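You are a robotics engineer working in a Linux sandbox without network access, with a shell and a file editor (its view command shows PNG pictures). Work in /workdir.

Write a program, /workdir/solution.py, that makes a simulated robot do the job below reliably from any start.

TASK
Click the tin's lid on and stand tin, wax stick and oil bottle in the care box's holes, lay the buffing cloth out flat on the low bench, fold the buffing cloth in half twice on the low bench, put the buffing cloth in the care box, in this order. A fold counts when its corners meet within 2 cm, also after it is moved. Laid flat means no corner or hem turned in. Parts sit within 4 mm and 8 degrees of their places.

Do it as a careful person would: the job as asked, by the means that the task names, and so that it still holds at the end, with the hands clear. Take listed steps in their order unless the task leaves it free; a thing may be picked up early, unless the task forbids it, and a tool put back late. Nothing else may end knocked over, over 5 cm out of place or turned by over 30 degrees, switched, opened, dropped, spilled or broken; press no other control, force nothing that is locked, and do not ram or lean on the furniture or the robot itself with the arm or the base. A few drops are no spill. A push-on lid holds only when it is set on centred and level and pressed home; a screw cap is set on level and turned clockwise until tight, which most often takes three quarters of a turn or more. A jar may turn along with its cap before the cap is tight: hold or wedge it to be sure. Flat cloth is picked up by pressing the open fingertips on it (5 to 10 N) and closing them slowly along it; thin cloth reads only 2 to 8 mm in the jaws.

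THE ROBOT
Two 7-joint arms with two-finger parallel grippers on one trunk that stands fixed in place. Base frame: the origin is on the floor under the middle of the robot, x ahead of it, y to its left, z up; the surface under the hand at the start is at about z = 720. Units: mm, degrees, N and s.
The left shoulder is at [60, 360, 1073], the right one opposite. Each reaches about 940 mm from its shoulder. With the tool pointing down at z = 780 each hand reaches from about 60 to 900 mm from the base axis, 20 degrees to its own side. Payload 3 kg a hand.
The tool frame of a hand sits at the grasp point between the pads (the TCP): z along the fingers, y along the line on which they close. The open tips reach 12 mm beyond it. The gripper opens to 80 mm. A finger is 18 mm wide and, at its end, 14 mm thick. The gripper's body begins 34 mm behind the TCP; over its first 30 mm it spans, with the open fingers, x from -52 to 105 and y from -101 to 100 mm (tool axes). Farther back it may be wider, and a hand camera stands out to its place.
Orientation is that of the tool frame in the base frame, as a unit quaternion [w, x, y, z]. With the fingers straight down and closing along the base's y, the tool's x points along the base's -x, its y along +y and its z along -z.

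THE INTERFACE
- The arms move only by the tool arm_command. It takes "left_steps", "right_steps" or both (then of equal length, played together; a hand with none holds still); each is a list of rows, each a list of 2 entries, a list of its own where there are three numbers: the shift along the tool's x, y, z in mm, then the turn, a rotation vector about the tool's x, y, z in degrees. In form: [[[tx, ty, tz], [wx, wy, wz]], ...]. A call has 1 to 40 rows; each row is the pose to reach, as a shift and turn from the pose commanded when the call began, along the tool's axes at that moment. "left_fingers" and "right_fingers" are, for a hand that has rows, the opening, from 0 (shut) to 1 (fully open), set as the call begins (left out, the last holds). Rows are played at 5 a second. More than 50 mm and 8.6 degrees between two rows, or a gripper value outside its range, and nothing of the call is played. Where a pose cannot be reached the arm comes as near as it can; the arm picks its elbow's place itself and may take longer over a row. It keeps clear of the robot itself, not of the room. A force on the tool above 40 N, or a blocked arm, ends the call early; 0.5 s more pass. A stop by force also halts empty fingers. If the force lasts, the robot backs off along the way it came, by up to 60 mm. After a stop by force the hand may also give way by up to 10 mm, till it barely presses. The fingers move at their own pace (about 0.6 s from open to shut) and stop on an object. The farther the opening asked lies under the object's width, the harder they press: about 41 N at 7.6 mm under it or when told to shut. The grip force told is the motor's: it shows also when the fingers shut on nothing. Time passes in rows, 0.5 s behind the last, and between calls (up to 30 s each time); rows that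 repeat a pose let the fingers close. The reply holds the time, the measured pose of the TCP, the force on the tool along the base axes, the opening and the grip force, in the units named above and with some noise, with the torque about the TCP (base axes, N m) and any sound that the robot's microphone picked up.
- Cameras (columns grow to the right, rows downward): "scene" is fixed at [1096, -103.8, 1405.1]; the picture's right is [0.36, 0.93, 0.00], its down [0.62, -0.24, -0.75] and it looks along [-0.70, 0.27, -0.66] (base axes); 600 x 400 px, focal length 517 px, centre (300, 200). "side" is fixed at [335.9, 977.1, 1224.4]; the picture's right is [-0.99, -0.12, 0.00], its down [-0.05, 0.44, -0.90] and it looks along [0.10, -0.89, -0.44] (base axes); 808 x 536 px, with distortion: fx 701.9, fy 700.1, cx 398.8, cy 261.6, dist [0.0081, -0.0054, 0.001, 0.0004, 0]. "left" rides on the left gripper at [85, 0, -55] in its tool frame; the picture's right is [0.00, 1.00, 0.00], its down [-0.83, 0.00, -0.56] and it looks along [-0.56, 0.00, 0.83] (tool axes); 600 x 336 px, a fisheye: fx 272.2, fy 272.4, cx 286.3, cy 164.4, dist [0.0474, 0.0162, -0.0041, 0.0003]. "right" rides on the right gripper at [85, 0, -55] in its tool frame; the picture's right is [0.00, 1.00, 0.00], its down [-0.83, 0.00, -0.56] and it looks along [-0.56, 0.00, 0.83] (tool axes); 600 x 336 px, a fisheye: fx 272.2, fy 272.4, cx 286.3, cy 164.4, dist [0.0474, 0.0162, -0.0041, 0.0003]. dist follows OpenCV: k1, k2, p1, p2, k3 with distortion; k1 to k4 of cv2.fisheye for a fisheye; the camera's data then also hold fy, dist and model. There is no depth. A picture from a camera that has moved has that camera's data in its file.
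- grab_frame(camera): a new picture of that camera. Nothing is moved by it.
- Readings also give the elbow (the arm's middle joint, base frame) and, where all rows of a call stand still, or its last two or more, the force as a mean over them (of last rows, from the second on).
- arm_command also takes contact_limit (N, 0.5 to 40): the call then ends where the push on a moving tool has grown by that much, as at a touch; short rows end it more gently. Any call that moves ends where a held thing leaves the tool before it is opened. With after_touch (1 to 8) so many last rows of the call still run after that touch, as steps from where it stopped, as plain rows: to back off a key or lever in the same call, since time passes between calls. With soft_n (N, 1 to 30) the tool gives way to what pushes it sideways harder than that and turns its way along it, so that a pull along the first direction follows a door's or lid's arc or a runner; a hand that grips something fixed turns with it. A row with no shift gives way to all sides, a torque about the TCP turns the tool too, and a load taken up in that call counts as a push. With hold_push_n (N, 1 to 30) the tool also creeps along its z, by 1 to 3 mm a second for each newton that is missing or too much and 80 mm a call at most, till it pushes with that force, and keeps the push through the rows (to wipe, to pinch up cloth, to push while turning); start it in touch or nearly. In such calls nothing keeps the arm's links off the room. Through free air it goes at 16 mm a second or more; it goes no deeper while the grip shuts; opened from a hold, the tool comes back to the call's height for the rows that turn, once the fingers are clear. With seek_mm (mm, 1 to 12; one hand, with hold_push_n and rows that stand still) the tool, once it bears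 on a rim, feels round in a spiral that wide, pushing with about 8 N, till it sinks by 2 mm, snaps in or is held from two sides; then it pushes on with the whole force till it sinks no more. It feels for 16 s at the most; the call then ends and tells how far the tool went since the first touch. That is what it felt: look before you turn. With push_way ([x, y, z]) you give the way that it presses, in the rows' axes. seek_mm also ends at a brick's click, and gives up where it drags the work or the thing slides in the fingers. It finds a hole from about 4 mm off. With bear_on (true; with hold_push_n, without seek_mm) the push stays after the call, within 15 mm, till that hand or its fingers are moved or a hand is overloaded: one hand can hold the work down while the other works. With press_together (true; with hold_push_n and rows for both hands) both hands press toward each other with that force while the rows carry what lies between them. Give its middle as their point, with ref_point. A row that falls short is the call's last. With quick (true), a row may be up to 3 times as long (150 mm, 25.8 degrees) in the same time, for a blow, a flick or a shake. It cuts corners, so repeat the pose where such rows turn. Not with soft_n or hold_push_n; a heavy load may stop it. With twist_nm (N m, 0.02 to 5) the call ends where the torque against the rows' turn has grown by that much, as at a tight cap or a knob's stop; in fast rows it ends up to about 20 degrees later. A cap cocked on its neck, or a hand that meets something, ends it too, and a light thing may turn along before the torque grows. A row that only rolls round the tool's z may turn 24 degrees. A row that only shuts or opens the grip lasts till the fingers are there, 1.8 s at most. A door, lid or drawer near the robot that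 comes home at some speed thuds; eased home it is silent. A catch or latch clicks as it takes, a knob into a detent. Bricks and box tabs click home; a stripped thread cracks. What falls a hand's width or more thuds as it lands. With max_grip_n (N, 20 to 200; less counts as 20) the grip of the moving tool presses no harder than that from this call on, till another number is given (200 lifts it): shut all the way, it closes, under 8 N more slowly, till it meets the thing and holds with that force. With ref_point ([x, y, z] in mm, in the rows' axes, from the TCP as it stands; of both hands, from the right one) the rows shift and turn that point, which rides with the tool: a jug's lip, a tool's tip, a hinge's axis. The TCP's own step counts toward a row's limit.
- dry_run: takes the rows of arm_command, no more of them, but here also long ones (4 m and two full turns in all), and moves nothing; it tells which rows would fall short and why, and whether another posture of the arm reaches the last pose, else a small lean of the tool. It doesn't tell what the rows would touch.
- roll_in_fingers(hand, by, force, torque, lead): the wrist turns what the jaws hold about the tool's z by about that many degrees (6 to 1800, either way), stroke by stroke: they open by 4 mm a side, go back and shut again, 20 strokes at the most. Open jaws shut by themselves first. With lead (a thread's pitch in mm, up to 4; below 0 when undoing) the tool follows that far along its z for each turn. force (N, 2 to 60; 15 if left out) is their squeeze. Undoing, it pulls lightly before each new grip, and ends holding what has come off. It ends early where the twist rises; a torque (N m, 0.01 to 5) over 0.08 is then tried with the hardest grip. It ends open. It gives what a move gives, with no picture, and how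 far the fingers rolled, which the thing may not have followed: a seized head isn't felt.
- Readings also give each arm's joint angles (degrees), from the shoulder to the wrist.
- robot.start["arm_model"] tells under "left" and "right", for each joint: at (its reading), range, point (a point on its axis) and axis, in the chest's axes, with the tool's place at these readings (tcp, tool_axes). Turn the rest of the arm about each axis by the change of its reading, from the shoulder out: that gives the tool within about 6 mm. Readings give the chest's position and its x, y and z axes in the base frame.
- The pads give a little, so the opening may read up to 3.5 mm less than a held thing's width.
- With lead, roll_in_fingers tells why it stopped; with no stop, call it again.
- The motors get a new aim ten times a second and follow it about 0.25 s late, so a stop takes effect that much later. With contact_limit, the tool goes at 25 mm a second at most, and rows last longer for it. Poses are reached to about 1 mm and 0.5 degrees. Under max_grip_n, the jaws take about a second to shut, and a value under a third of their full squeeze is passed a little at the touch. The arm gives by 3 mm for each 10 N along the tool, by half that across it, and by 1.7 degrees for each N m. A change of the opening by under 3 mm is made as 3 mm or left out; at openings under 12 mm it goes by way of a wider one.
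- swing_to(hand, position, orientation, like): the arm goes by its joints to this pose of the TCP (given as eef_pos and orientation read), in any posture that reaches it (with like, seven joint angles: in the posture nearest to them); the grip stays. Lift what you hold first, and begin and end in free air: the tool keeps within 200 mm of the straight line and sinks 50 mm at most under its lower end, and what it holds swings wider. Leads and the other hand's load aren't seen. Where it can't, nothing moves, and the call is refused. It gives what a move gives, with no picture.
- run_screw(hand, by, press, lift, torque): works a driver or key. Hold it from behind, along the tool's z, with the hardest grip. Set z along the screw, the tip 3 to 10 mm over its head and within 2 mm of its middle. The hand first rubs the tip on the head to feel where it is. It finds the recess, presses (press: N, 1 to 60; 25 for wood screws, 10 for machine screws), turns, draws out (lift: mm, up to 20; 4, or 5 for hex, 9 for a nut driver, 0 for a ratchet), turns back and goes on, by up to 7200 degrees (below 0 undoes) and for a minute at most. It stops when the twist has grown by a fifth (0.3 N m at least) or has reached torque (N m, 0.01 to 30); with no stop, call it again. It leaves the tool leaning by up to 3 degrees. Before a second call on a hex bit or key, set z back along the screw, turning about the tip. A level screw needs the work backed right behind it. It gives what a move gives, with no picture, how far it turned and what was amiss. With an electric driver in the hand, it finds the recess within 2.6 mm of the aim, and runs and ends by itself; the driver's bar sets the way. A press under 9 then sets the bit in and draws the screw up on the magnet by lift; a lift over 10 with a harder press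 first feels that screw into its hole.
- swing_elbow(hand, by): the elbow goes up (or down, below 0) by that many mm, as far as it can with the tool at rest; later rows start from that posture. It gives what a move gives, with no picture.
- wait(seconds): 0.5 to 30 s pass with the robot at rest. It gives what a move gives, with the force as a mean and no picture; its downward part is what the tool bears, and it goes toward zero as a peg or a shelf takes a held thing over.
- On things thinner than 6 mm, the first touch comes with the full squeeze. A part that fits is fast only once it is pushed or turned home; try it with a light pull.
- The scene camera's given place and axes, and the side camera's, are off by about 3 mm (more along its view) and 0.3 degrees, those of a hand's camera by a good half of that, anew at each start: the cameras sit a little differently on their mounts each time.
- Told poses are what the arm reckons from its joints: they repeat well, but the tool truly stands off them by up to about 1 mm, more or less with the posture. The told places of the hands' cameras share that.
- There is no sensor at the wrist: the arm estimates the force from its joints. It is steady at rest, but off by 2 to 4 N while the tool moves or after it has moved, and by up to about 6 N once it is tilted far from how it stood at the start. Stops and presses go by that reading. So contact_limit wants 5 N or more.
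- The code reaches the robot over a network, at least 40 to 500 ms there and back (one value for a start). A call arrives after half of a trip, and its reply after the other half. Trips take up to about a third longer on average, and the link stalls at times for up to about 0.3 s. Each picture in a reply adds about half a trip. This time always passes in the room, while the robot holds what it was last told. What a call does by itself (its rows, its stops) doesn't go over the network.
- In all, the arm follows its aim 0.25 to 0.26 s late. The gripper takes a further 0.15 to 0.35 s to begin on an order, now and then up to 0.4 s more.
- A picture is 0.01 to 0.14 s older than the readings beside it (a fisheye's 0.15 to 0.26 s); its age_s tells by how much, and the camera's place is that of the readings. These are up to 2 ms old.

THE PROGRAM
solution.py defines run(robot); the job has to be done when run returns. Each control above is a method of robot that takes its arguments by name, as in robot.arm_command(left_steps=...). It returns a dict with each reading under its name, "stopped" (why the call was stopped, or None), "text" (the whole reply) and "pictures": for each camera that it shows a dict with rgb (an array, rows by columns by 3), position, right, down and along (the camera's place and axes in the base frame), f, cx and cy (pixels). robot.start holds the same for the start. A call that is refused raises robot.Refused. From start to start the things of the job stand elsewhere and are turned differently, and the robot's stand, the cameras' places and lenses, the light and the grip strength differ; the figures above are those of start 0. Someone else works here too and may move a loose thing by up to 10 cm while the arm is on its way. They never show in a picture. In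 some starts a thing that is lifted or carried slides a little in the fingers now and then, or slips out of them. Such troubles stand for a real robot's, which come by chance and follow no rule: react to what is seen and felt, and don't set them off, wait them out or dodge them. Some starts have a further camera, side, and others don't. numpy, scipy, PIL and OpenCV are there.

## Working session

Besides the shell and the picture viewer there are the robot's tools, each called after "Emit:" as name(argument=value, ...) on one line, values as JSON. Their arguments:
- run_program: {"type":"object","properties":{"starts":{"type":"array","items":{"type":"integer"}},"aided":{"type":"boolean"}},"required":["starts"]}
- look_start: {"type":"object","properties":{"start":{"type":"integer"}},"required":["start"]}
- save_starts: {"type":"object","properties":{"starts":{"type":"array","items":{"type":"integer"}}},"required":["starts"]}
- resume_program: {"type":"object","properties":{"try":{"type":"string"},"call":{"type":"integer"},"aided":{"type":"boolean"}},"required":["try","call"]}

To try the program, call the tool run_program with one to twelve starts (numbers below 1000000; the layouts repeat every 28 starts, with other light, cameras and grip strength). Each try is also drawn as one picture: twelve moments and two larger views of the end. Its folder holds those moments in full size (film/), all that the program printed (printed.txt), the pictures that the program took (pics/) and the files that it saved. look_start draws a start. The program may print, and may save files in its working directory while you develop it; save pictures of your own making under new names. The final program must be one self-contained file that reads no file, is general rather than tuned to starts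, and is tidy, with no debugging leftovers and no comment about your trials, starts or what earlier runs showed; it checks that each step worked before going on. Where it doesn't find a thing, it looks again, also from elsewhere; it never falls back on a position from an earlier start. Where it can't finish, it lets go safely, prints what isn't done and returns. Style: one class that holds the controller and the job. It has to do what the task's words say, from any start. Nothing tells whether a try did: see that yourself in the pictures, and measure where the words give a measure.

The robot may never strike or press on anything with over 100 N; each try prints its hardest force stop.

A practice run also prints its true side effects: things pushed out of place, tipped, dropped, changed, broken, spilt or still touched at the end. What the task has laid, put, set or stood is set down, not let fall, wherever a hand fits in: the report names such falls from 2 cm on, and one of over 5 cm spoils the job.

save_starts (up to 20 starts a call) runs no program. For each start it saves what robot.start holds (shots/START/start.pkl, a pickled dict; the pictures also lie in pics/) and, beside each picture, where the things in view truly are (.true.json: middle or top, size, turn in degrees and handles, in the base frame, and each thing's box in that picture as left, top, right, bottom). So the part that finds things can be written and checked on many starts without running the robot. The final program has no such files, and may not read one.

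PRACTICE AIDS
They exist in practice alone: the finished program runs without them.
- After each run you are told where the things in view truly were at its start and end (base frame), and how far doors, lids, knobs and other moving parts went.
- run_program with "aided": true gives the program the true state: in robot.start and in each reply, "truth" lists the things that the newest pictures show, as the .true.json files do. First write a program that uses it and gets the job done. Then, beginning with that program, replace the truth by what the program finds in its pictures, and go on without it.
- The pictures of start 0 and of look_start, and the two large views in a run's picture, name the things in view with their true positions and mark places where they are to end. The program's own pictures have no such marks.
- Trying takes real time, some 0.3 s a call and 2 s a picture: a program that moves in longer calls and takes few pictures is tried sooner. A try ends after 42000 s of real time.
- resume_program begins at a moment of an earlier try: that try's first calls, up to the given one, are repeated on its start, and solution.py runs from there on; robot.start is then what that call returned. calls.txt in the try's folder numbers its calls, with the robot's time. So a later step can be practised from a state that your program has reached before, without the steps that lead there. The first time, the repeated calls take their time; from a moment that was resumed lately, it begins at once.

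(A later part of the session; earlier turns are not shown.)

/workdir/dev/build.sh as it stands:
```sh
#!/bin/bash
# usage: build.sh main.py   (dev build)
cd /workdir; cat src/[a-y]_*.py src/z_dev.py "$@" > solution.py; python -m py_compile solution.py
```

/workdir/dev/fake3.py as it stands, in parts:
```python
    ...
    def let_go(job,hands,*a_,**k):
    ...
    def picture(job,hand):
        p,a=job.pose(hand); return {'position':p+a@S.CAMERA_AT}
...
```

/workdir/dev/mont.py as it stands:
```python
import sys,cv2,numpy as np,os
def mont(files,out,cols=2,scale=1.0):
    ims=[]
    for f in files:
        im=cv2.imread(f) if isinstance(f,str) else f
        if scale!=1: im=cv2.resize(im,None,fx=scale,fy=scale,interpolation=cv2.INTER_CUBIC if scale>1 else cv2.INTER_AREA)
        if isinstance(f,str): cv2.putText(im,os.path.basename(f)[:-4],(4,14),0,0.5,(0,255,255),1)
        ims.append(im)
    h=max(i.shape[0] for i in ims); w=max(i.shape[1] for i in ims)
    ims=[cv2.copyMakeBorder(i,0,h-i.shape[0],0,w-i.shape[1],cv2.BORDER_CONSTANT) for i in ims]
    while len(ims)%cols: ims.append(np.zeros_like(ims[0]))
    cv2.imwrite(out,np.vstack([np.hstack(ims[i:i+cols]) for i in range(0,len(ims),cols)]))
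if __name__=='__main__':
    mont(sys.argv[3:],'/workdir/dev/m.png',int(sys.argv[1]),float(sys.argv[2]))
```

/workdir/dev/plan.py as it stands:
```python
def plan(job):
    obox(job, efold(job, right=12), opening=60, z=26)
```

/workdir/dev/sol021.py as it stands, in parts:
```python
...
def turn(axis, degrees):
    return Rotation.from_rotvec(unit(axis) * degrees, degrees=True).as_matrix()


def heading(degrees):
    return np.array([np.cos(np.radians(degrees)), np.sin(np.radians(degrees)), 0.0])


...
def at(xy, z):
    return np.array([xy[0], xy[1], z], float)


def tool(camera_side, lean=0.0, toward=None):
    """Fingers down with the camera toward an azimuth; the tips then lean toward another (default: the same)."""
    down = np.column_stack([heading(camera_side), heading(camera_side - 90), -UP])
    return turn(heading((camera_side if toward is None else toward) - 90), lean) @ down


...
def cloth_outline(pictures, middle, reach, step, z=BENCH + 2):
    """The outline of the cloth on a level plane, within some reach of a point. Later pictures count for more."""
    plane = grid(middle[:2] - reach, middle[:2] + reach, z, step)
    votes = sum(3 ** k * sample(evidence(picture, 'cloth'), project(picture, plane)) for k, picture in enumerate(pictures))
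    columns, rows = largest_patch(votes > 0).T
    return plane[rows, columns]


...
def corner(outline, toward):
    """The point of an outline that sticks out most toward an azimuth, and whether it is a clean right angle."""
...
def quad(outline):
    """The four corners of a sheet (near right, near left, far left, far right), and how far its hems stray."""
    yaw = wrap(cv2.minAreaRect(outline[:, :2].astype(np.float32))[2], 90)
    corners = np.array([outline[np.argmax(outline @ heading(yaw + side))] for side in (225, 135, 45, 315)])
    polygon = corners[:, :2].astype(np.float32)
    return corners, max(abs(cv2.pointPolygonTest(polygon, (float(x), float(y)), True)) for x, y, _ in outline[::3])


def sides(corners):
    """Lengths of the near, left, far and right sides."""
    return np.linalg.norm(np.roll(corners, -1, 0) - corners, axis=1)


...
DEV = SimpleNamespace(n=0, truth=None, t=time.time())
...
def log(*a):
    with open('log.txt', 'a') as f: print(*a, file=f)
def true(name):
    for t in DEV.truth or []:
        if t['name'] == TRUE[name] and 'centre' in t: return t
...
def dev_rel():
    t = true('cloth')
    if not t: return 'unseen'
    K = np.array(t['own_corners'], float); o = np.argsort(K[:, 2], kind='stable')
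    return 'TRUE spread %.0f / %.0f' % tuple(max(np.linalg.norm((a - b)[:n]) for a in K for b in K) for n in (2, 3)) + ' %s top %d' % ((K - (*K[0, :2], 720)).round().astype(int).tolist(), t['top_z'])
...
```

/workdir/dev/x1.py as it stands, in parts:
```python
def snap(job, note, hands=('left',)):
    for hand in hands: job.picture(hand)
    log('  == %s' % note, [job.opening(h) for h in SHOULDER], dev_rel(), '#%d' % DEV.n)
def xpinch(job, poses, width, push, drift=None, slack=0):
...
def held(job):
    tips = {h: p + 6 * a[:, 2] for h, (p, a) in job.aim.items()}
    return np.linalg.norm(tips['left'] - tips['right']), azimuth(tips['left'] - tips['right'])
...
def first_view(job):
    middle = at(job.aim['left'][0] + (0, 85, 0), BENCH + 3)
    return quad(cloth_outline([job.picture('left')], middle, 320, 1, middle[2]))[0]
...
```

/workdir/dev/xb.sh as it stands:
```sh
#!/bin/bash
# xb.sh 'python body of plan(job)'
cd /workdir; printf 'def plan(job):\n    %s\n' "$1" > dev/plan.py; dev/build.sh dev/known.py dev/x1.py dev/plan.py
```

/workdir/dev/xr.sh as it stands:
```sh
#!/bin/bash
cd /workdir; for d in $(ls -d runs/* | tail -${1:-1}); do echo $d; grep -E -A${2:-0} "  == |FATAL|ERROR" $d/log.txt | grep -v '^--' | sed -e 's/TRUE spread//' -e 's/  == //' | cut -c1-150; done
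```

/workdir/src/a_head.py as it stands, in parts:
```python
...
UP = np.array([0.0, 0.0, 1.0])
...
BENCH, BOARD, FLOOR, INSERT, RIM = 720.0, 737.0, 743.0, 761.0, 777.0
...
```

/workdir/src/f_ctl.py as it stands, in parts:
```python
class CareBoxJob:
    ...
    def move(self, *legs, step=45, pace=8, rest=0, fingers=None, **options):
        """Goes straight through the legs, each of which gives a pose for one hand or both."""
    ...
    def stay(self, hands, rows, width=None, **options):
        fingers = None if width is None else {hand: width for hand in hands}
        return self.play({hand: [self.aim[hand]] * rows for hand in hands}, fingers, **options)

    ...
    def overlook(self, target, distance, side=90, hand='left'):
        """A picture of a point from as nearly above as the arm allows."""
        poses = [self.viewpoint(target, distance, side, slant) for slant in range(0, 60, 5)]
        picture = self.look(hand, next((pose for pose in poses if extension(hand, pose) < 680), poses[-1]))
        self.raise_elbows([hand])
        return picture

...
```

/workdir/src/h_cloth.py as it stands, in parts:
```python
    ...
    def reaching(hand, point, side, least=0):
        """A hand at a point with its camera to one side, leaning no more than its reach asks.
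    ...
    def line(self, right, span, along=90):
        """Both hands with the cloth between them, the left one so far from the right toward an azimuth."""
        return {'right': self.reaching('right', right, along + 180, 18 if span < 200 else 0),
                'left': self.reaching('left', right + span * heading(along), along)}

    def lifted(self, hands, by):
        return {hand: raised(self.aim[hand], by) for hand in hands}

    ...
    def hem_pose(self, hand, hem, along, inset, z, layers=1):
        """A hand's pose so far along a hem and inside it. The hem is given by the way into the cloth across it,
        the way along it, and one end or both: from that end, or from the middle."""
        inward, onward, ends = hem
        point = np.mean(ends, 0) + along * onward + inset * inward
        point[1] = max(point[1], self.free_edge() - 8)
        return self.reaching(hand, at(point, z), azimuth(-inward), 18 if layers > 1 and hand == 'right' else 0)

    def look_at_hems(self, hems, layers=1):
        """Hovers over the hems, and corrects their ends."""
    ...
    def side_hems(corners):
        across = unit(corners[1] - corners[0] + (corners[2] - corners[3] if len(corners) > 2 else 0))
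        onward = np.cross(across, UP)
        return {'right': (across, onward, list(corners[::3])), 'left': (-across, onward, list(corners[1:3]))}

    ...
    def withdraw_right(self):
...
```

```bash
cd /workdir; dev/xr.sh 2; ls runs/031*/ | head -40; cat dev/xv.py; cat dev/show.py | head -40
```

```text
runs/030_start213
efold 34 -4 short 30 z 26 far 540 opening 44 sweep 36
take_end 34 -4 8 1 4 19 18
grip [6.1, 4.3]  316 / 317 [[0, 0, 23], [1, -10, 16], [314, -5, 1], [316, 4, 3]] top 753 #14
lifted  194 / 232 [[0, 0, 129], [0, -9, 122], [193, -10, 1], [194, -1, 3]] top 858
ends [567. 117. 728.] [549. 283. 722.] [[356, 288, 849], [356, 279, 842], [549, 278, 721], [550, 287, 723]]
over [6.1, 2.9]  59 / 60 [[0, 0, 16], [0, -9, 11], [55, -2, 1], [57, 7, 3]] top 748 #20
opened [44.3, 43.9]  44 / 48 [[0, 0, 21], [-1, -15, 20], [35, -1, 1], [37, 8, 3]] top 755 #22
released [44.3, 43.9]  45 / 48 [[0, 0, 16], [-18, -12, 21], [20, -1, 1], [22, 8, 3]] top 748 #26
folded 175 [178. 182. 172. 190.] stray 4  45 / 48 [[0, 0, 16], [-18, -12, 21], [20, -1, 1], [22, 8, 3]] top 748 #29
obox 44 -4 8 6 20 18 24 44 lift
ends [586. 120. 726.] [572. 286. 726.] [[551, 280, 736], [533, 268, 741], [571, 279, 721], [573, 288, 723]]
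FATAL ^^^^^^^^^^^^^^^^^^^^^^^^^^
runs/031_start213
efold 34 -4 short 35 z 26 far 540 opening 44 sweep 50 apex (160, 139) right 12
take_end 34 -4 8 1 4 19 12
grip [6.8, 2.9]  325 / 326 [[0, 0, 24], [2, -9, 16], [321, -7, 1], [325, 3, 3]] top 753 #13
lifted  187 / 228 [[0, 0, 133], [0, -9, 124], [184, -22, 1], [187, -13, 3]] top 860
ends [557. 108. 728.] [548. 277. 722.] [[361, 292, 853], [361, 283, 844], [545, 270, 721], [548, 279, 723]]
over [6.8, 2.9]  38 / 42 [[0, 0, 20], [1, -9, 12], [35, -9, 1], [38, 0, 3]] top 749 #19
opened [43.9, 43.6]  32 / 37 [[0, 0, 18], [-17, -12, 22], [10, -9, 1], [13, 0, 3]] top 749 #21
swept [43.9, 43.6]  23 / 29 [[0, 0, 16], [-15, -15, 21], [-1, -7, 1], [1, 2, 4]] top 743 #23
released [43.9, 43.6]  18 / 24 [[0, 0, 13], [-11, -13, 20], [-3, -8, 1], [-1, 2, 4]] top 749 #27
folded 175 [173. 173. 176. 176.] stray 5  18 / 24 [[0, 0, 13], [-11, -13, 20], [-3, -8, 1], [-1, 2, 4]] top 749 #30
obox 44 -4 8 6 20 18 26 60 lift
ends [582. 111. 726.] [562. 280. 726.] [[564, 280, 733], [553, 267, 740], [561, 272, 721], [563, 282, 724]]
ERROR (attempt) move stopped in row 2 (right hand): the held thing left the tool; the commanded pose is now the measured one
grip [6.8, 4.3]  16 / 37 [[0, 0, 20], [-12, -10, 50], [0, -8, 25], [-2, 2, 17]] top 770 #44
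FATAL ine 1149, in lay
calls.txt
film
film.png
log.txt
p001_first_view.pkl
p003_look_at_hems.pkl
p004_look_at_hems.pkl
p012_snap.pkl
p013_snap.pkl
p015_efold.pkl
p016_efold.pkl
p018_snap.pkl
p019_snap.pkl
p021_snap.pkl
p023_snap.pkl
p026_snap.pkl
p027_snap.pkl
p030_overlook.pkl
p033_obox.pkl
p034_obox.pkl
p043_snap.pkl
p044_snap.pkl
pics
printed.txt
solution.py
import sys,glob; sys.path.insert(0,'/workdir/dev')
from show import *
d=sorted(glob.glob('runs/*'))[-int(sys.argv[1])]
fs=[f for f in sorted(glob.glob(d+'/p*.pkl')) if any(k in f for k in sys.argv[2].split(','))]
ims=[]
for f in fs:
    o=raw(f); ims.append((255*(o/255.)**0.75).astype('uint8'))
mont(ims,'dev/m.png',3,float(sys.argv[3]) if len(sys.argv)>3 else 0.8)
import sys,pickle,glob,os; sys.path.insert(0,'/workdir/dev')
import numpy as np,cv2
from base1 import ortho,project
from mont import mont
def th(d,name):
    for t in d['truth'] or []:
        if t['name']==name and 'centre' in t: return t
def top(f,res=1.6,z=722,half=290):
    d=pickle.load(open(f,'rb')); t=th(d,'buffing cloth'); c=np.array(t['centre'])
    x0,y0=c[0]-half,c[1]-half
    o=ortho(d['pic'],x0,x0+2*half,y0,y0+2*half,z,res)[:,:,::-1].copy()
    for k in t['own_corners']: cv2.circle(o,(int((k[1]-y0)/res),int((k[0]-x0)/res)),3,(0,0,255),-1)
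    cv2.putText(o,f.split('/')[-2][4:]+' '+os.path.basename(f)[1:-4]+' %.2f'%t['lies_open'],(3,14),0,0.5,(0,255,255),1)
    return o
def raw(f):
    d=pickle.load(open(f,'rb')); t=th(d,'buffing cloth'); o=d['pic']['rgb'][:,:,::-1].copy()
    if t:
      for k in project(d['pic'],np.array(t['own_corners'])): cv2.circle(o,tuple(int(v) for v in np.clip(k,-999,999)),2,(0,0,255),-1)
    cv2.putText(o,f.split('/')[-2][4:]+' '+os.path.basename(f)[1:-4],(3,14),0,0.5,(0,255,255),1)
    return o
if __name__=='__main__':
    mode,cols,sc=sys.argv[1],int(sys.argv[2]),float(sys.argv[3])
    mont([top(f,sc) if mode=='top' else raw(f) for f in sys.argv[4:]],'/workdir/dev/m.png',cols,1 if mode=='top' else sc)
```

```bash
cd /workdir; python dev/show.py raw 2 1.0 runs/031_start213/p0{18,19,21,23,26,27,33,34}_*.pkl
```

```text
(no output)
```

View /workdir/dev/m.png

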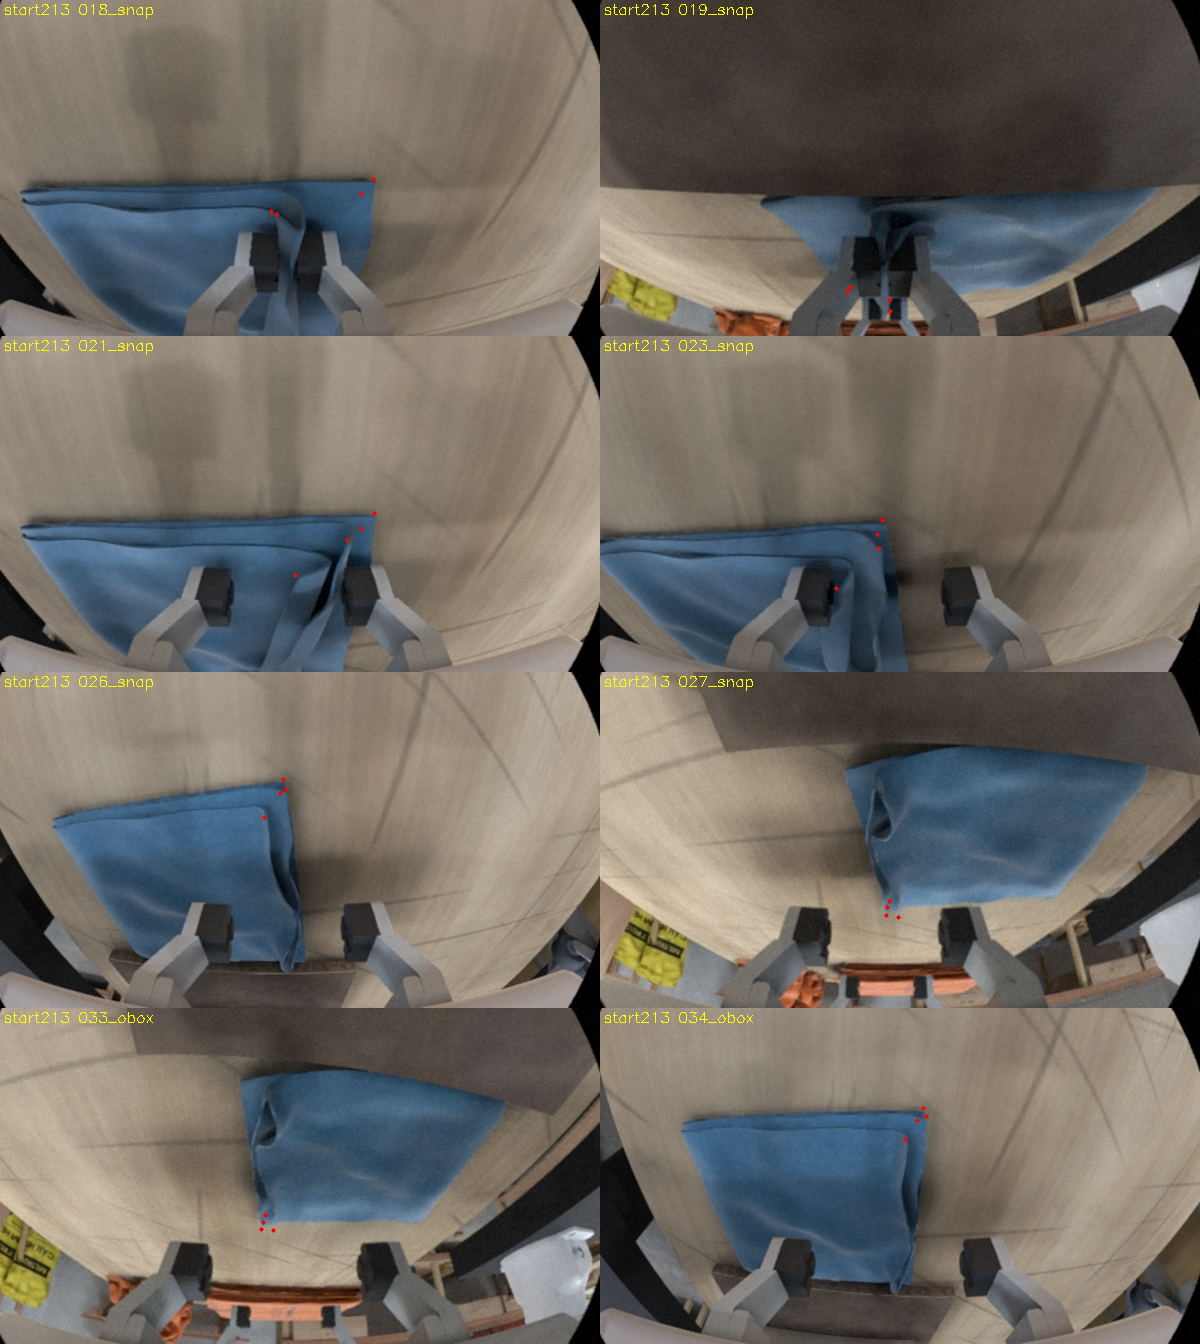

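```bash
cd /workdir; cat >> dev/x1.py <<'EOF'
def gfold(job, W=34, face=-4, N=8, roll=4, left=19, right=18, short=35, z=26, far=540, opening=44, irons=(), dy=0, hands=('left', 'right'), tilt=0):
    log('  == gfold', W, face, 'short', short, 'z', z, 'opening', opening, 'left', left, 'right', right, hands, 'tilt', tilt)
    corners = first_view(job)
    hems = {h: hem for h, hem in job.side_hems(corners[:2]).items() if h in hands}; job.look_at_hems(hems, 2); onward = hems['left'][1]
    poses = {h: job.hem_pose(h, hem, W / 2 + face, {'left': left, 'right': right}[h], BENCH + 16, 2) for h, hem in hems.items()}
    poses = {h: (p, turn(np.cross(onward, UP), roll) @ a) for h, (p, a) in poses.items()}
    xpinch(job, poses, W, N, onward); snap(job, 'grip', ())
    off = job.aim['left'][0][1] - hems['left'][2][0][1]
    if len(hands) > 1: span = held(job)[0]; line = lambda p: job.line(p - (0, span, 0), span)
    else: line = lambda p: {'left': job.reaching('left', p, 90)}
    x0, y = job.aim['left'][0][:2]
    far = min(far, x0 + 315)
    high = np.interp(far - x0, (150, 191, 240, 266, 298, 320), (240, 200, 145, 110, 60, 20))
    job.move(line(at((x0, y), BENCH + 12 + high)), line(at((far - 175, y), BENCH + 12 + 125)), step=20, rest=1)
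    end = corner(cloth_outline([job.picture('left')], at((far, corners[2][1]), BENCH + 2), 110, 1), 45).point
    log('  == end', end.round(), np.array(true('cloth')['own_corners']).astype(int).tolist())
    def leg(before, above, lean=0):
        return {h: (p, turn((0, 1, 0), lean) @ a) for h, (p, a) in line(at(end + (-before, off + dy, 0), BENCH + 12 + above)).items()}
    job.move(leg(160, 139), leg(95, 80), leg(short + 20, z + 9, tilt), leg(short, z - 12, tilt), step=18, rest=1)
    snap(job, 'over', hands)
    job.stay(hands, 3, opening); snap(job, 'opened', hands)
    job.move(job.lifted(hands, 50), step=20); snap(job, 'lifted', hands)
    for path in irons:
        job.move(leg(path[0][0], 45), rest=1, fingers=dict.fromkeys(hands, 0))
        job.move(*(leg(*p) for p in path), step=8)
        job.stay(hands, 5, hold_push_n=6); snap(job, 'pressed', ())
        job.move(job.lifted(hands, 60), step=20, rest=1, fingers=dict.fromkeys(hands, 0)); snap(job, 'ironed', hands)
    if len(hands) > 1: job.withdraw_right()
    middle = at(end - (87, 87, 0), BENCH + 4)
    corners, stray = quad(cloth_outline([job.overlook(middle - 30 * heading(90), 327)], middle, 320, 1, middle[2]))
    log('  == folded 175', sides(corners).round(), 'stray %.0f' % stray, dev_rel(), '#%d' % DEV.n)
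    return corners
EOF
dev/xb.sh 'gfold(job, right=34, dy=3, irons=[[(70,20),(34,19),(14,13)], [(50,16),(8,12)]])'
```

```text
(no output)
```

Emit:
resume_program(try="022_start213", call=201, aided=true)

```text
start 213: the program ran to its end; ended at 380 s after 37 calls; force stops 1, the hardest at 40 N; side effects: none; picture: runs/032_start213/film.png
truly, at the start (base frame, mm): polish tin middle [407.0, 68.0, 754.0], turned -90.0 degrees; wax stick middle [545.0, 38.0, 768.0], turned -82.0 degrees; oil bottle middle [600.0, 38.0, 783.0], turned -90.0 degrees; polish lid middle [488.0, 38.0, 743.0], turned -90.0 degrees; buffing cloth middle [485.0, 270.0, 738.0], its own corners [[451.0, 365.0, 721.0], [489.0, 250.0, 721.0], [615.0, 134.0, 721.0], [400.0, 308.0, 721.0]], 27% lying open; low bench top [633.0, 240.0, 720.0], turned -90.0 degrees; care box top [500.0, -219.0, 743.0], turned -90.0 degrees; care box middle [500.0, -180.0, 757.0], turned -90.0 degrees; care kit board middle [500.0, -130.0, 735.0], turned -90.0 degrees; folded orange t-shirt middle [520.0, 711.0, 749.0], turned -89.0 degrees; folded orange t-shirt middle [526.0, 703.0, 729.0], turned -91.0 degrees
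truly, at the end (base frame, mm): polish tin middle [434.0, -64.0, 760.0], turned 159.0 degrees; wax stick middle [510.0, -64.0, 774.0], turned -90.0 degrees; oil bottle middle [572.0, -64.0, 789.0], turned -90.0 degrees; polish lid middle [434.0, -64.0, 775.0], turned -106.0 degrees; buffing cloth middle [472.0, 205.0, 725.0], its own corners [[554.0, 292.0, 735.0], [535.0, 268.0, 733.0], [553.0, 282.0, 721.0], [554.0, 292.0, 725.0]], 26% lying open; low bench top [633.0, 240.0, 720.0], turned -90.0 degrees; care box top [500.0, -220.0, 743.0], turned -90.0 degrees; care box middle [500.0, -181.0, 757.0], turned -90.0 degrees; care kit board middle [500.0, -130.0, 735.0], turned -90.0 degrees
```

```bash
cd /workdir; dev/xr.sh; python dev/xv.py 1 snap,overlook 0.65
```

```text
runs/032_start213
gfold 34 -4 short 35 z 26 opening 44 left 19 right 34 ('left', 'right') tilt 0
grip [3.6, 2.5]  320 / 321 [[0, 0, 20], [1, -17, 16], [317, -5, 1], [320, 6, 3]] top 755 #11
end [555. 287. 722.] [[362, 294, 846], [363, 277, 841], [554, 280, 721], [556, 291, 723]]
over [3.6, 2.5]  40 / 41 [[0, 0, 17], [1, -17, 13], [36, -10, 1], [37, 1, 4]] top 765 #16
opened [43.6, 44.3]  54 / 56 [[0, 0, 20], [-31, -23, 20], [16, -10, 1], [17, 1, 4]] top 763 #19
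lifted [43.6, 44.3]  42 / 44 [[0, 0, 20], [-28, -22, 15], [6, -9, 1], [7, 2, 5]] top 754 #22
pressed [0.0, 0.0]  33 / 33 [[0, 0, 9], [-23, -24, 8], [-4, -11, 1], [-3, 0, 4]] top 752 #25
ironed [0.0, 0.0]  33 / 34 [[0, 0, 17], [-21, -23, 14], [1, -10, 1], [2, 1, 5]] top 752 #28
pressed [0.0, 0.0]  31 / 31 [[0, 0, 6], [-19, -25, 5], [-5, -10, 1], [-4, 0, 4]] top 752 #31
ironed [0.0, 0.0]  31 / 32 [[0, 0, 15], [-19, -24, 13], [-1, -10, 1], [0, 0, 5]] top 752 #34
folded 175 [178. 171. 175. 176.] stray 4  31 / 32 [[0, 0, 15], [-19, -24, 13], [-1, -10, 1], [0, 0, 5]] top 752 #37
```

View /workdir/dev/m.png

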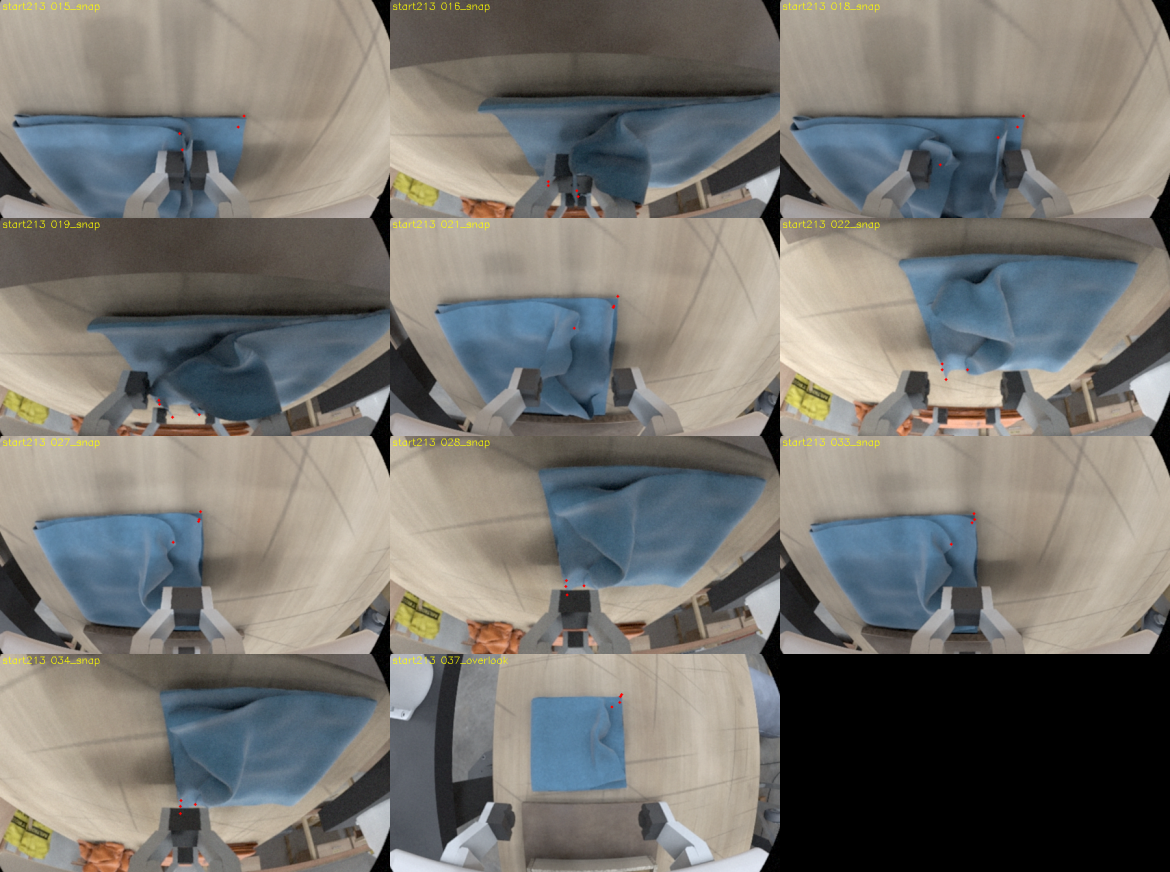

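```bash
cd /workdir
dev/xb.sh 'gfold(job, left=88, roll=5, dy=1, hands=("left",), irons=[])'
```

```text
(no output)
```

Emit:
resume_program(try="022_start213", call=201, aided=true)

```text
start 213: the program ran to its end; ended at 360 s after 20 calls; force stops 0; side effects: none; picture: runs/033_start213/film.png
truly, at the start (base frame, mm): polish tin middle [407.0, 68.0, 754.0], turned -90.0 degrees; wax stick middle [545.0, 38.0, 768.0], turned -82.0 degrees; oil bottle middle [600.0, 38.0, 783.0], turned -90.0 degrees; polish lid middle [488.0, 38.0, 743.0], turned -90.0 degrees; buffing cloth middle [485.0, 270.0, 738.0], its own corners [[451.0, 365.0, 721.0], [489.0, 250.0, 721.0], [615.0, 134.0, 721.0], [400.0, 308.0, 721.0]], 27% lying open; low bench top [633.0, 240.0, 720.0], turned -90.0 degrees; care box top [500.0, -219.0, 743.0], turned -90.0 degrees; care box middle [500.0, -180.0, 757.0], turned -90.0 degrees; care kit board middle [500.0, -130.0, 735.0], turned -90.0 degrees; folded orange t-shirt middle [520.0, 711.0, 749.0], turned -89.0 degrees; folded orange t-shirt middle [526.0, 703.0, 729.0], turned -91.0 degrees
truly, at the end (base frame, mm): polish tin middle [434.0, -64.0, 760.0], turned 159.0 degrees; wax stick middle [510.0, -64.0, 774.0], turned -90.0 degrees; oil bottle middle [572.0, -64.0, 789.0], turned -90.0 degrees; polish lid middle [434.0, -64.0, 775.0], turned -106.0 degrees; buffing cloth middle [484.0, 204.0, 725.0], its own corners [[553.0, 292.0, 727.0], [541.0, 288.0, 727.0], [571.0, 288.0, 721.0], [576.0, 297.0, 723.0]], 27% lying open; low bench top [633.0, 240.0, 720.0], turned -90.0 degrees; care box top [500.0, -220.0, 743.0], turned -90.0 degrees; care box middle [500.0, -181.0, 757.0],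 turned -90.0 degrees; care kit board middle [500.0, -130.0, 735.0], turned -90.0 degrees
```

```bash
cd /workdir; dev/xr.sh; python dev/xv.py 1 snap,overlook,gfold 0.75
```

```text
runs/033_start213
gfold 34 -4 short 35 z 26 opening 44 left 88 right 18 ('left',) tilt 0
grip [2.9, 24.1]  348 / 348 [[0, 0, 7], [4, -5, 3], [342, 1, 1], [348, 10, 3]] top 747 #10
end [572. 293. 722.] [[423, 249, 818], [403, 252, 811], [570, 287, 721], [574, 296, 723]]
over [3.6, 24.1]  36 / 36 [[0, 0, 8], [-11, -5, 8], [18, -4, 1], [23, 6, 3]] top 749 #14
opened [43.6, 24.1]  36 / 36 [[0, 0, 7], [-12, -4, 7], [18, -4, 1], [23, 5, 3]] top 740 #16
lifted [43.6, 24.1]  36 / 36 [[0, 0, 7], [-12, -4, 7], [18, -4, 1], [23, 5, 3]] top 740 #18
folded 175 [178. 184. 173. 189.] stray 4  36 / 36 [[0, 0, 7], [-12, -4, 7], [18, -4, 1], [23, 5, 3]] top 740 #20
```

View /workdir/dev/m.png

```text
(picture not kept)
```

```bash
cd /workdir; ls -d runs/* | tail -2
cat >> dev/x1.py <<'EOF'
def pinches(job, cases, inset=75):
    corners = first_view(job); end = corners[1]
    for W, face, roll, drift, N in cases:
        job.move({'left': (at(end + (15, -60, 0), BENCH + 130), tool(90))}, rest=2, fingers={'left': 70})
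        outline = cloth_outline([job.picture('left')], end + (20, -60, 0), 110, 1)
        end = corner(outline, 135).point
        near = outline[(abs(outline[:, 1] - end[1] + inset) < 12) & (outline[:, 0] < end[0] + 40)]
        edge = at(near.mean(0), BENCH + 16)
        pose = edge + (W / 2 + face, 0, 0), turn((0, -1, 0), roll) @ tool(90)
        xpinch(job, {'left': pose}, W, N, drift * heading(0) if drift else None)
        job.move(job.lifted(['left'], 30), rest=1)
        snap(job, 'grip %s %s %s %s %s edge %s' % (W, face, roll, drift, N, edge[:2].round()))
        job.move(job.lifted(['left'], -44), step=15); job.let_go(['left'], 50)
EOF
dev/xb.sh 'pinches(job, [(34,-4,5,1,8), (28,-4,5,1,8), (34,-4,5,0,8), (28,-4,8,0,8), (40,-4,5,1,8), (34,-4,5,1,8)])'
```

```text
runs/032_start213
runs/033_start213
```

Emit:
resume_program(try="022_start213", call=201, aided=true)

```text
start 213: the program ran to its end; ended at 434 s after 79 calls; force stops 2, the hardest at 40 N; side effects: none; picture: runs/034_start213/film.png
truly, at the start (base frame, mm): polish tin middle [407.0, 68.0, 754.0], turned -90.0 degrees; wax stick middle [545.0, 38.0, 768.0], turned -82.0 degrees; oil bottle middle [600.0, 38.0, 783.0], turned -90.0 degrees; polish lid middle [488.0, 38.0, 743.0], turned -90.0 degrees; buffing cloth middle [485.0, 270.0, 738.0], its own corners [[451.0, 365.0, 721.0], [489.0, 250.0, 721.0], [615.0, 134.0, 721.0], [400.0, 308.0, 721.0]], 27% lying open; low bench top [633.0, 240.0, 720.0], turned -90.0 degrees; care box top [500.0, -219.0, 743.0], turned -90.0 degrees; care box middle [500.0, -180.0, 757.0], turned -90.0 degrees; care kit board middle [500.0, -130.0, 735.0], turned -90.0 degrees; folded orange t-shirt middle [520.0, 711.0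, 749.0], turned -89.0 degrees; folded orange t-shirt middle [526.0, 703.0, 729.0], turned -91.0 degrees
truly, at the end (base frame, mm): polish tin middle [434.0, -64.0, 760.0], turned 159.0 degrees; wax stick middle [510.0, -64.0, 774.0], turned -90.0 degrees; oil bottle middle [572.0, -64.0, 789.0], turned -90.0 degrees; polish lid middle [434.0, -64.0, 775.0], turned -106.0 degrees; buffing cloth middle [521.0, 207.0, 724.0], its own corners [[353.0, 283.0, 721.0], [355.0, 269.0, 721.0], [688.0, 286.0, 721.0], [692.0, 296.0, 723.0]], 47% lying open; low bench top [633.0, 240.0, 720.0], turned -90.0 degrees; care box top [500.0, -220.0, 743.0], turned -90.0 degrees; care box middle [500.0, -181.0, 757.0], turned -90.0 degrees; care kit board middle [500.0, -130.0, 735.0], turned -90.0 degrees
```

```bash
cd /workdir; dev/xr.sh; python dev/xv.py 1 snap 0.75
```

```text
runs/034_start213
grip 34 -4 5 1 8 edge [348. 217.] [2.2, 24.1]  337 / 340 [[0, 0, 46], [3, -6, 41], [331, -5, 1], [337, 4, 3]] top 773 #12
grip 28 -4 5 1 8 edge [351. 215.] [2.5, 24.1]  340 / 344 [[0, 0, 54], [3, -6, 51], [334, -5, 1], [340, 5, 3]] top 784 #25
grip 34 -4 5 0 8 edge [354. 214.] [2.5, 24.1]  341 / 345 [[0, 0, 54], [3, -6, 40], [336, -5, 1], [341, 4, 3]] top 783 #36
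grip 28 -4 8 0 8 edge [350. 214.] [2.5, 24.1]  343 / 346 [[0, 0, 58], [-4, -7, 47], [335, -7, 1], [339, 3, 3]] top 783 #47
grip 40 -4 5 1 8 edge [343. 215.] [2.5, 24.1]  335 / 339 [[0, 0, 55], [-1, -5, 50], [330, -2, 1], [334, 8, 3]] top 784 #62
ERROR (attempt) move stopped in row 2 (left hand): the held thing left the tool; the commanded pose is now the measured one
grip 34 -4 5 1 8 edge [351. 212.] [2.9, 24.1]  346 / 346 [[0, 0, 24], [1, -10, 1], [339, 31, 1], [343, 41, 3]] top 786 #76
```

View /workdir/dev/m.png

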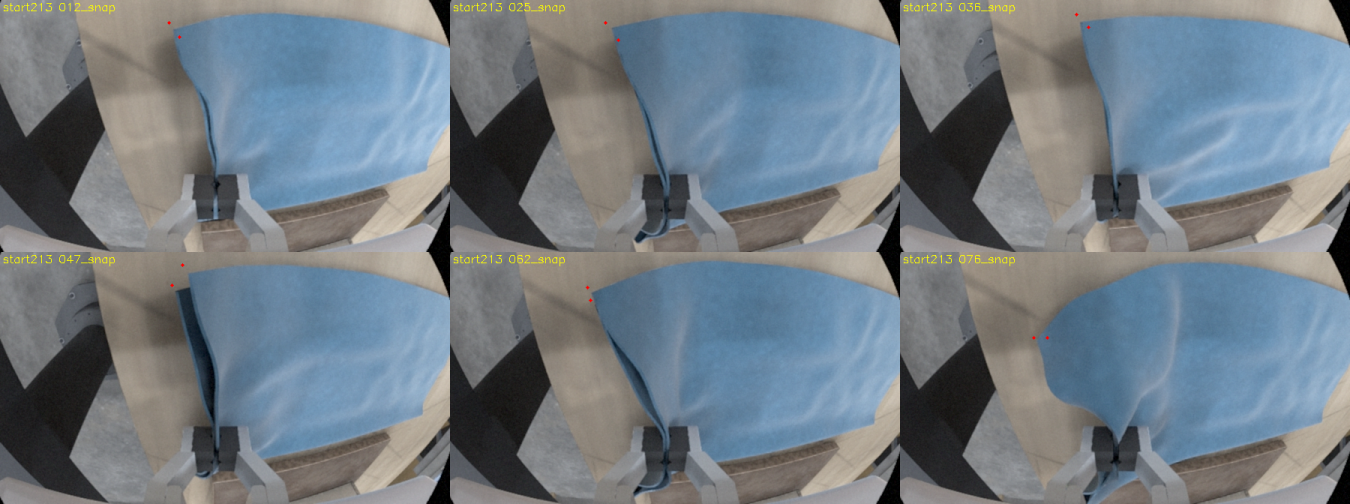

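```bash
cd /workdir
for d in runs/022_start*; do grep -E "== variant|== folded 350" $d/log.txt | paste - - | sed -E "s/.*'path1': '([a-z]+)', 'leave1': '([a-z]+)'.*folded 350.0/\1 \2/" | cut -c1-170 | sed "s/^/${d:14} /"; done; cat dev/story.sh
```

```text
198 steep flat [150. 363. 150. 361.] stray 4 TRUE open 0.42 top 736 sides [13, 352, 21, 353] diag [357, 349] z [1, 1, 1, 1]
200 taut sweep [172. 348. 168. 359.] stray 4 TRUE open 0.50 top 733 sides [352, 9, 350, 9] diag [349, 353] z [1, 1, 5, 10]
200 taut flat [172. 344. 172. 357.] stray 5 TRUE open 0.51 top 729 sides [349, 4, 347, 6] diag [349, 347] z [1, 1, 3, 4]
202 steep flat [172. 354. 174. 361.] stray 4 TRUE open 0.49 top 733 sides [13, 349, 25, 335] diag [352, 333] z [1, 13, 10, 1]
204 steep flat [175. 354. 175. 359.] stray 5 TRUE open 0.51 top 734 sides [4, 348, 11, 356] diag [348, 356] z [2, 1, 1, 3]
204 steep flat [178. 354. 176. 359.] stray 3 TRUE open 0.51 top 731 sides [354, 6, 355, 8] diag [352, 357] z [1, 2, 4, 6]
205 taut sweep [173. 350. 169. 363.] stray 4 TRUE open 0.50 top 735 sides [9, 352, 8, 352] diag [353, 351] z [3, 6, 4, 1]
207 steep flat [173. 357. 174. 362.] stray 6 TRUE open 0.51 top 732 sides [4, 356, 5, 356] diag [354, 358] z [2, 1, 1, 3]
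209 taut flat [174. 353. 175. 360.] stray 3 TRUE open 0.50 top 735 sides [9, 350, 11, 354] diag [351, 353] z [2, 1, 1, 5]
209 steep flat [174. 349. 173. 362.] stray 4 TRUE open 0.51 top 734 sides [351, 6, 355, 10] diag [351, 355] z [1, 1, 2, 1]
209 steep sweep [174. 350. 170. 363.] stray 5 TRUE open 0.51 top 735 sides [6, 349, 9, 355] diag [350, 354] z [3, 1, 1, 2]
213 taut sweep [173. 349. 169. 360.] stray 5 TRUE open 0.51 top 736 sides [9, 347, 11, 354] diag [348, 353] z [3, 1, 1, 3]
213 taut flat [174. 350. 172. 357.] stray 4 TRUE open 0.50 top 734 sides [347, 7, 355, 14] diag [347, 355] z [1, 1, 5, 1]
213 taut flat [173. 346. 173. 358.] stray 5 TRUE open 0.50 top 733 sides [346, 6, 349, 9] diag [347, 348] z [1, 1, 3, 3]
216 steep flat [174. 351. 171. 352.] stray 5 TRUE open 0.51 top 734 sides [351, 6, 349, 15] diag [355, 345] z [14, 2, 1, 1]
#!/bin/bash
for d in "$@"; do echo "== $d $(head -1 $d/log.txt | cut -c9-)"; grep -E "sheet|ERROR|apex|FATAL|  == " $d/log.txt | sed -e 's/TRUE open/T/' -e 's/  sheet area/ s/' -e 's/ top [0-9]*//' -e 's/ diag.*\] z/ z/' | cut -c1-140; done
```

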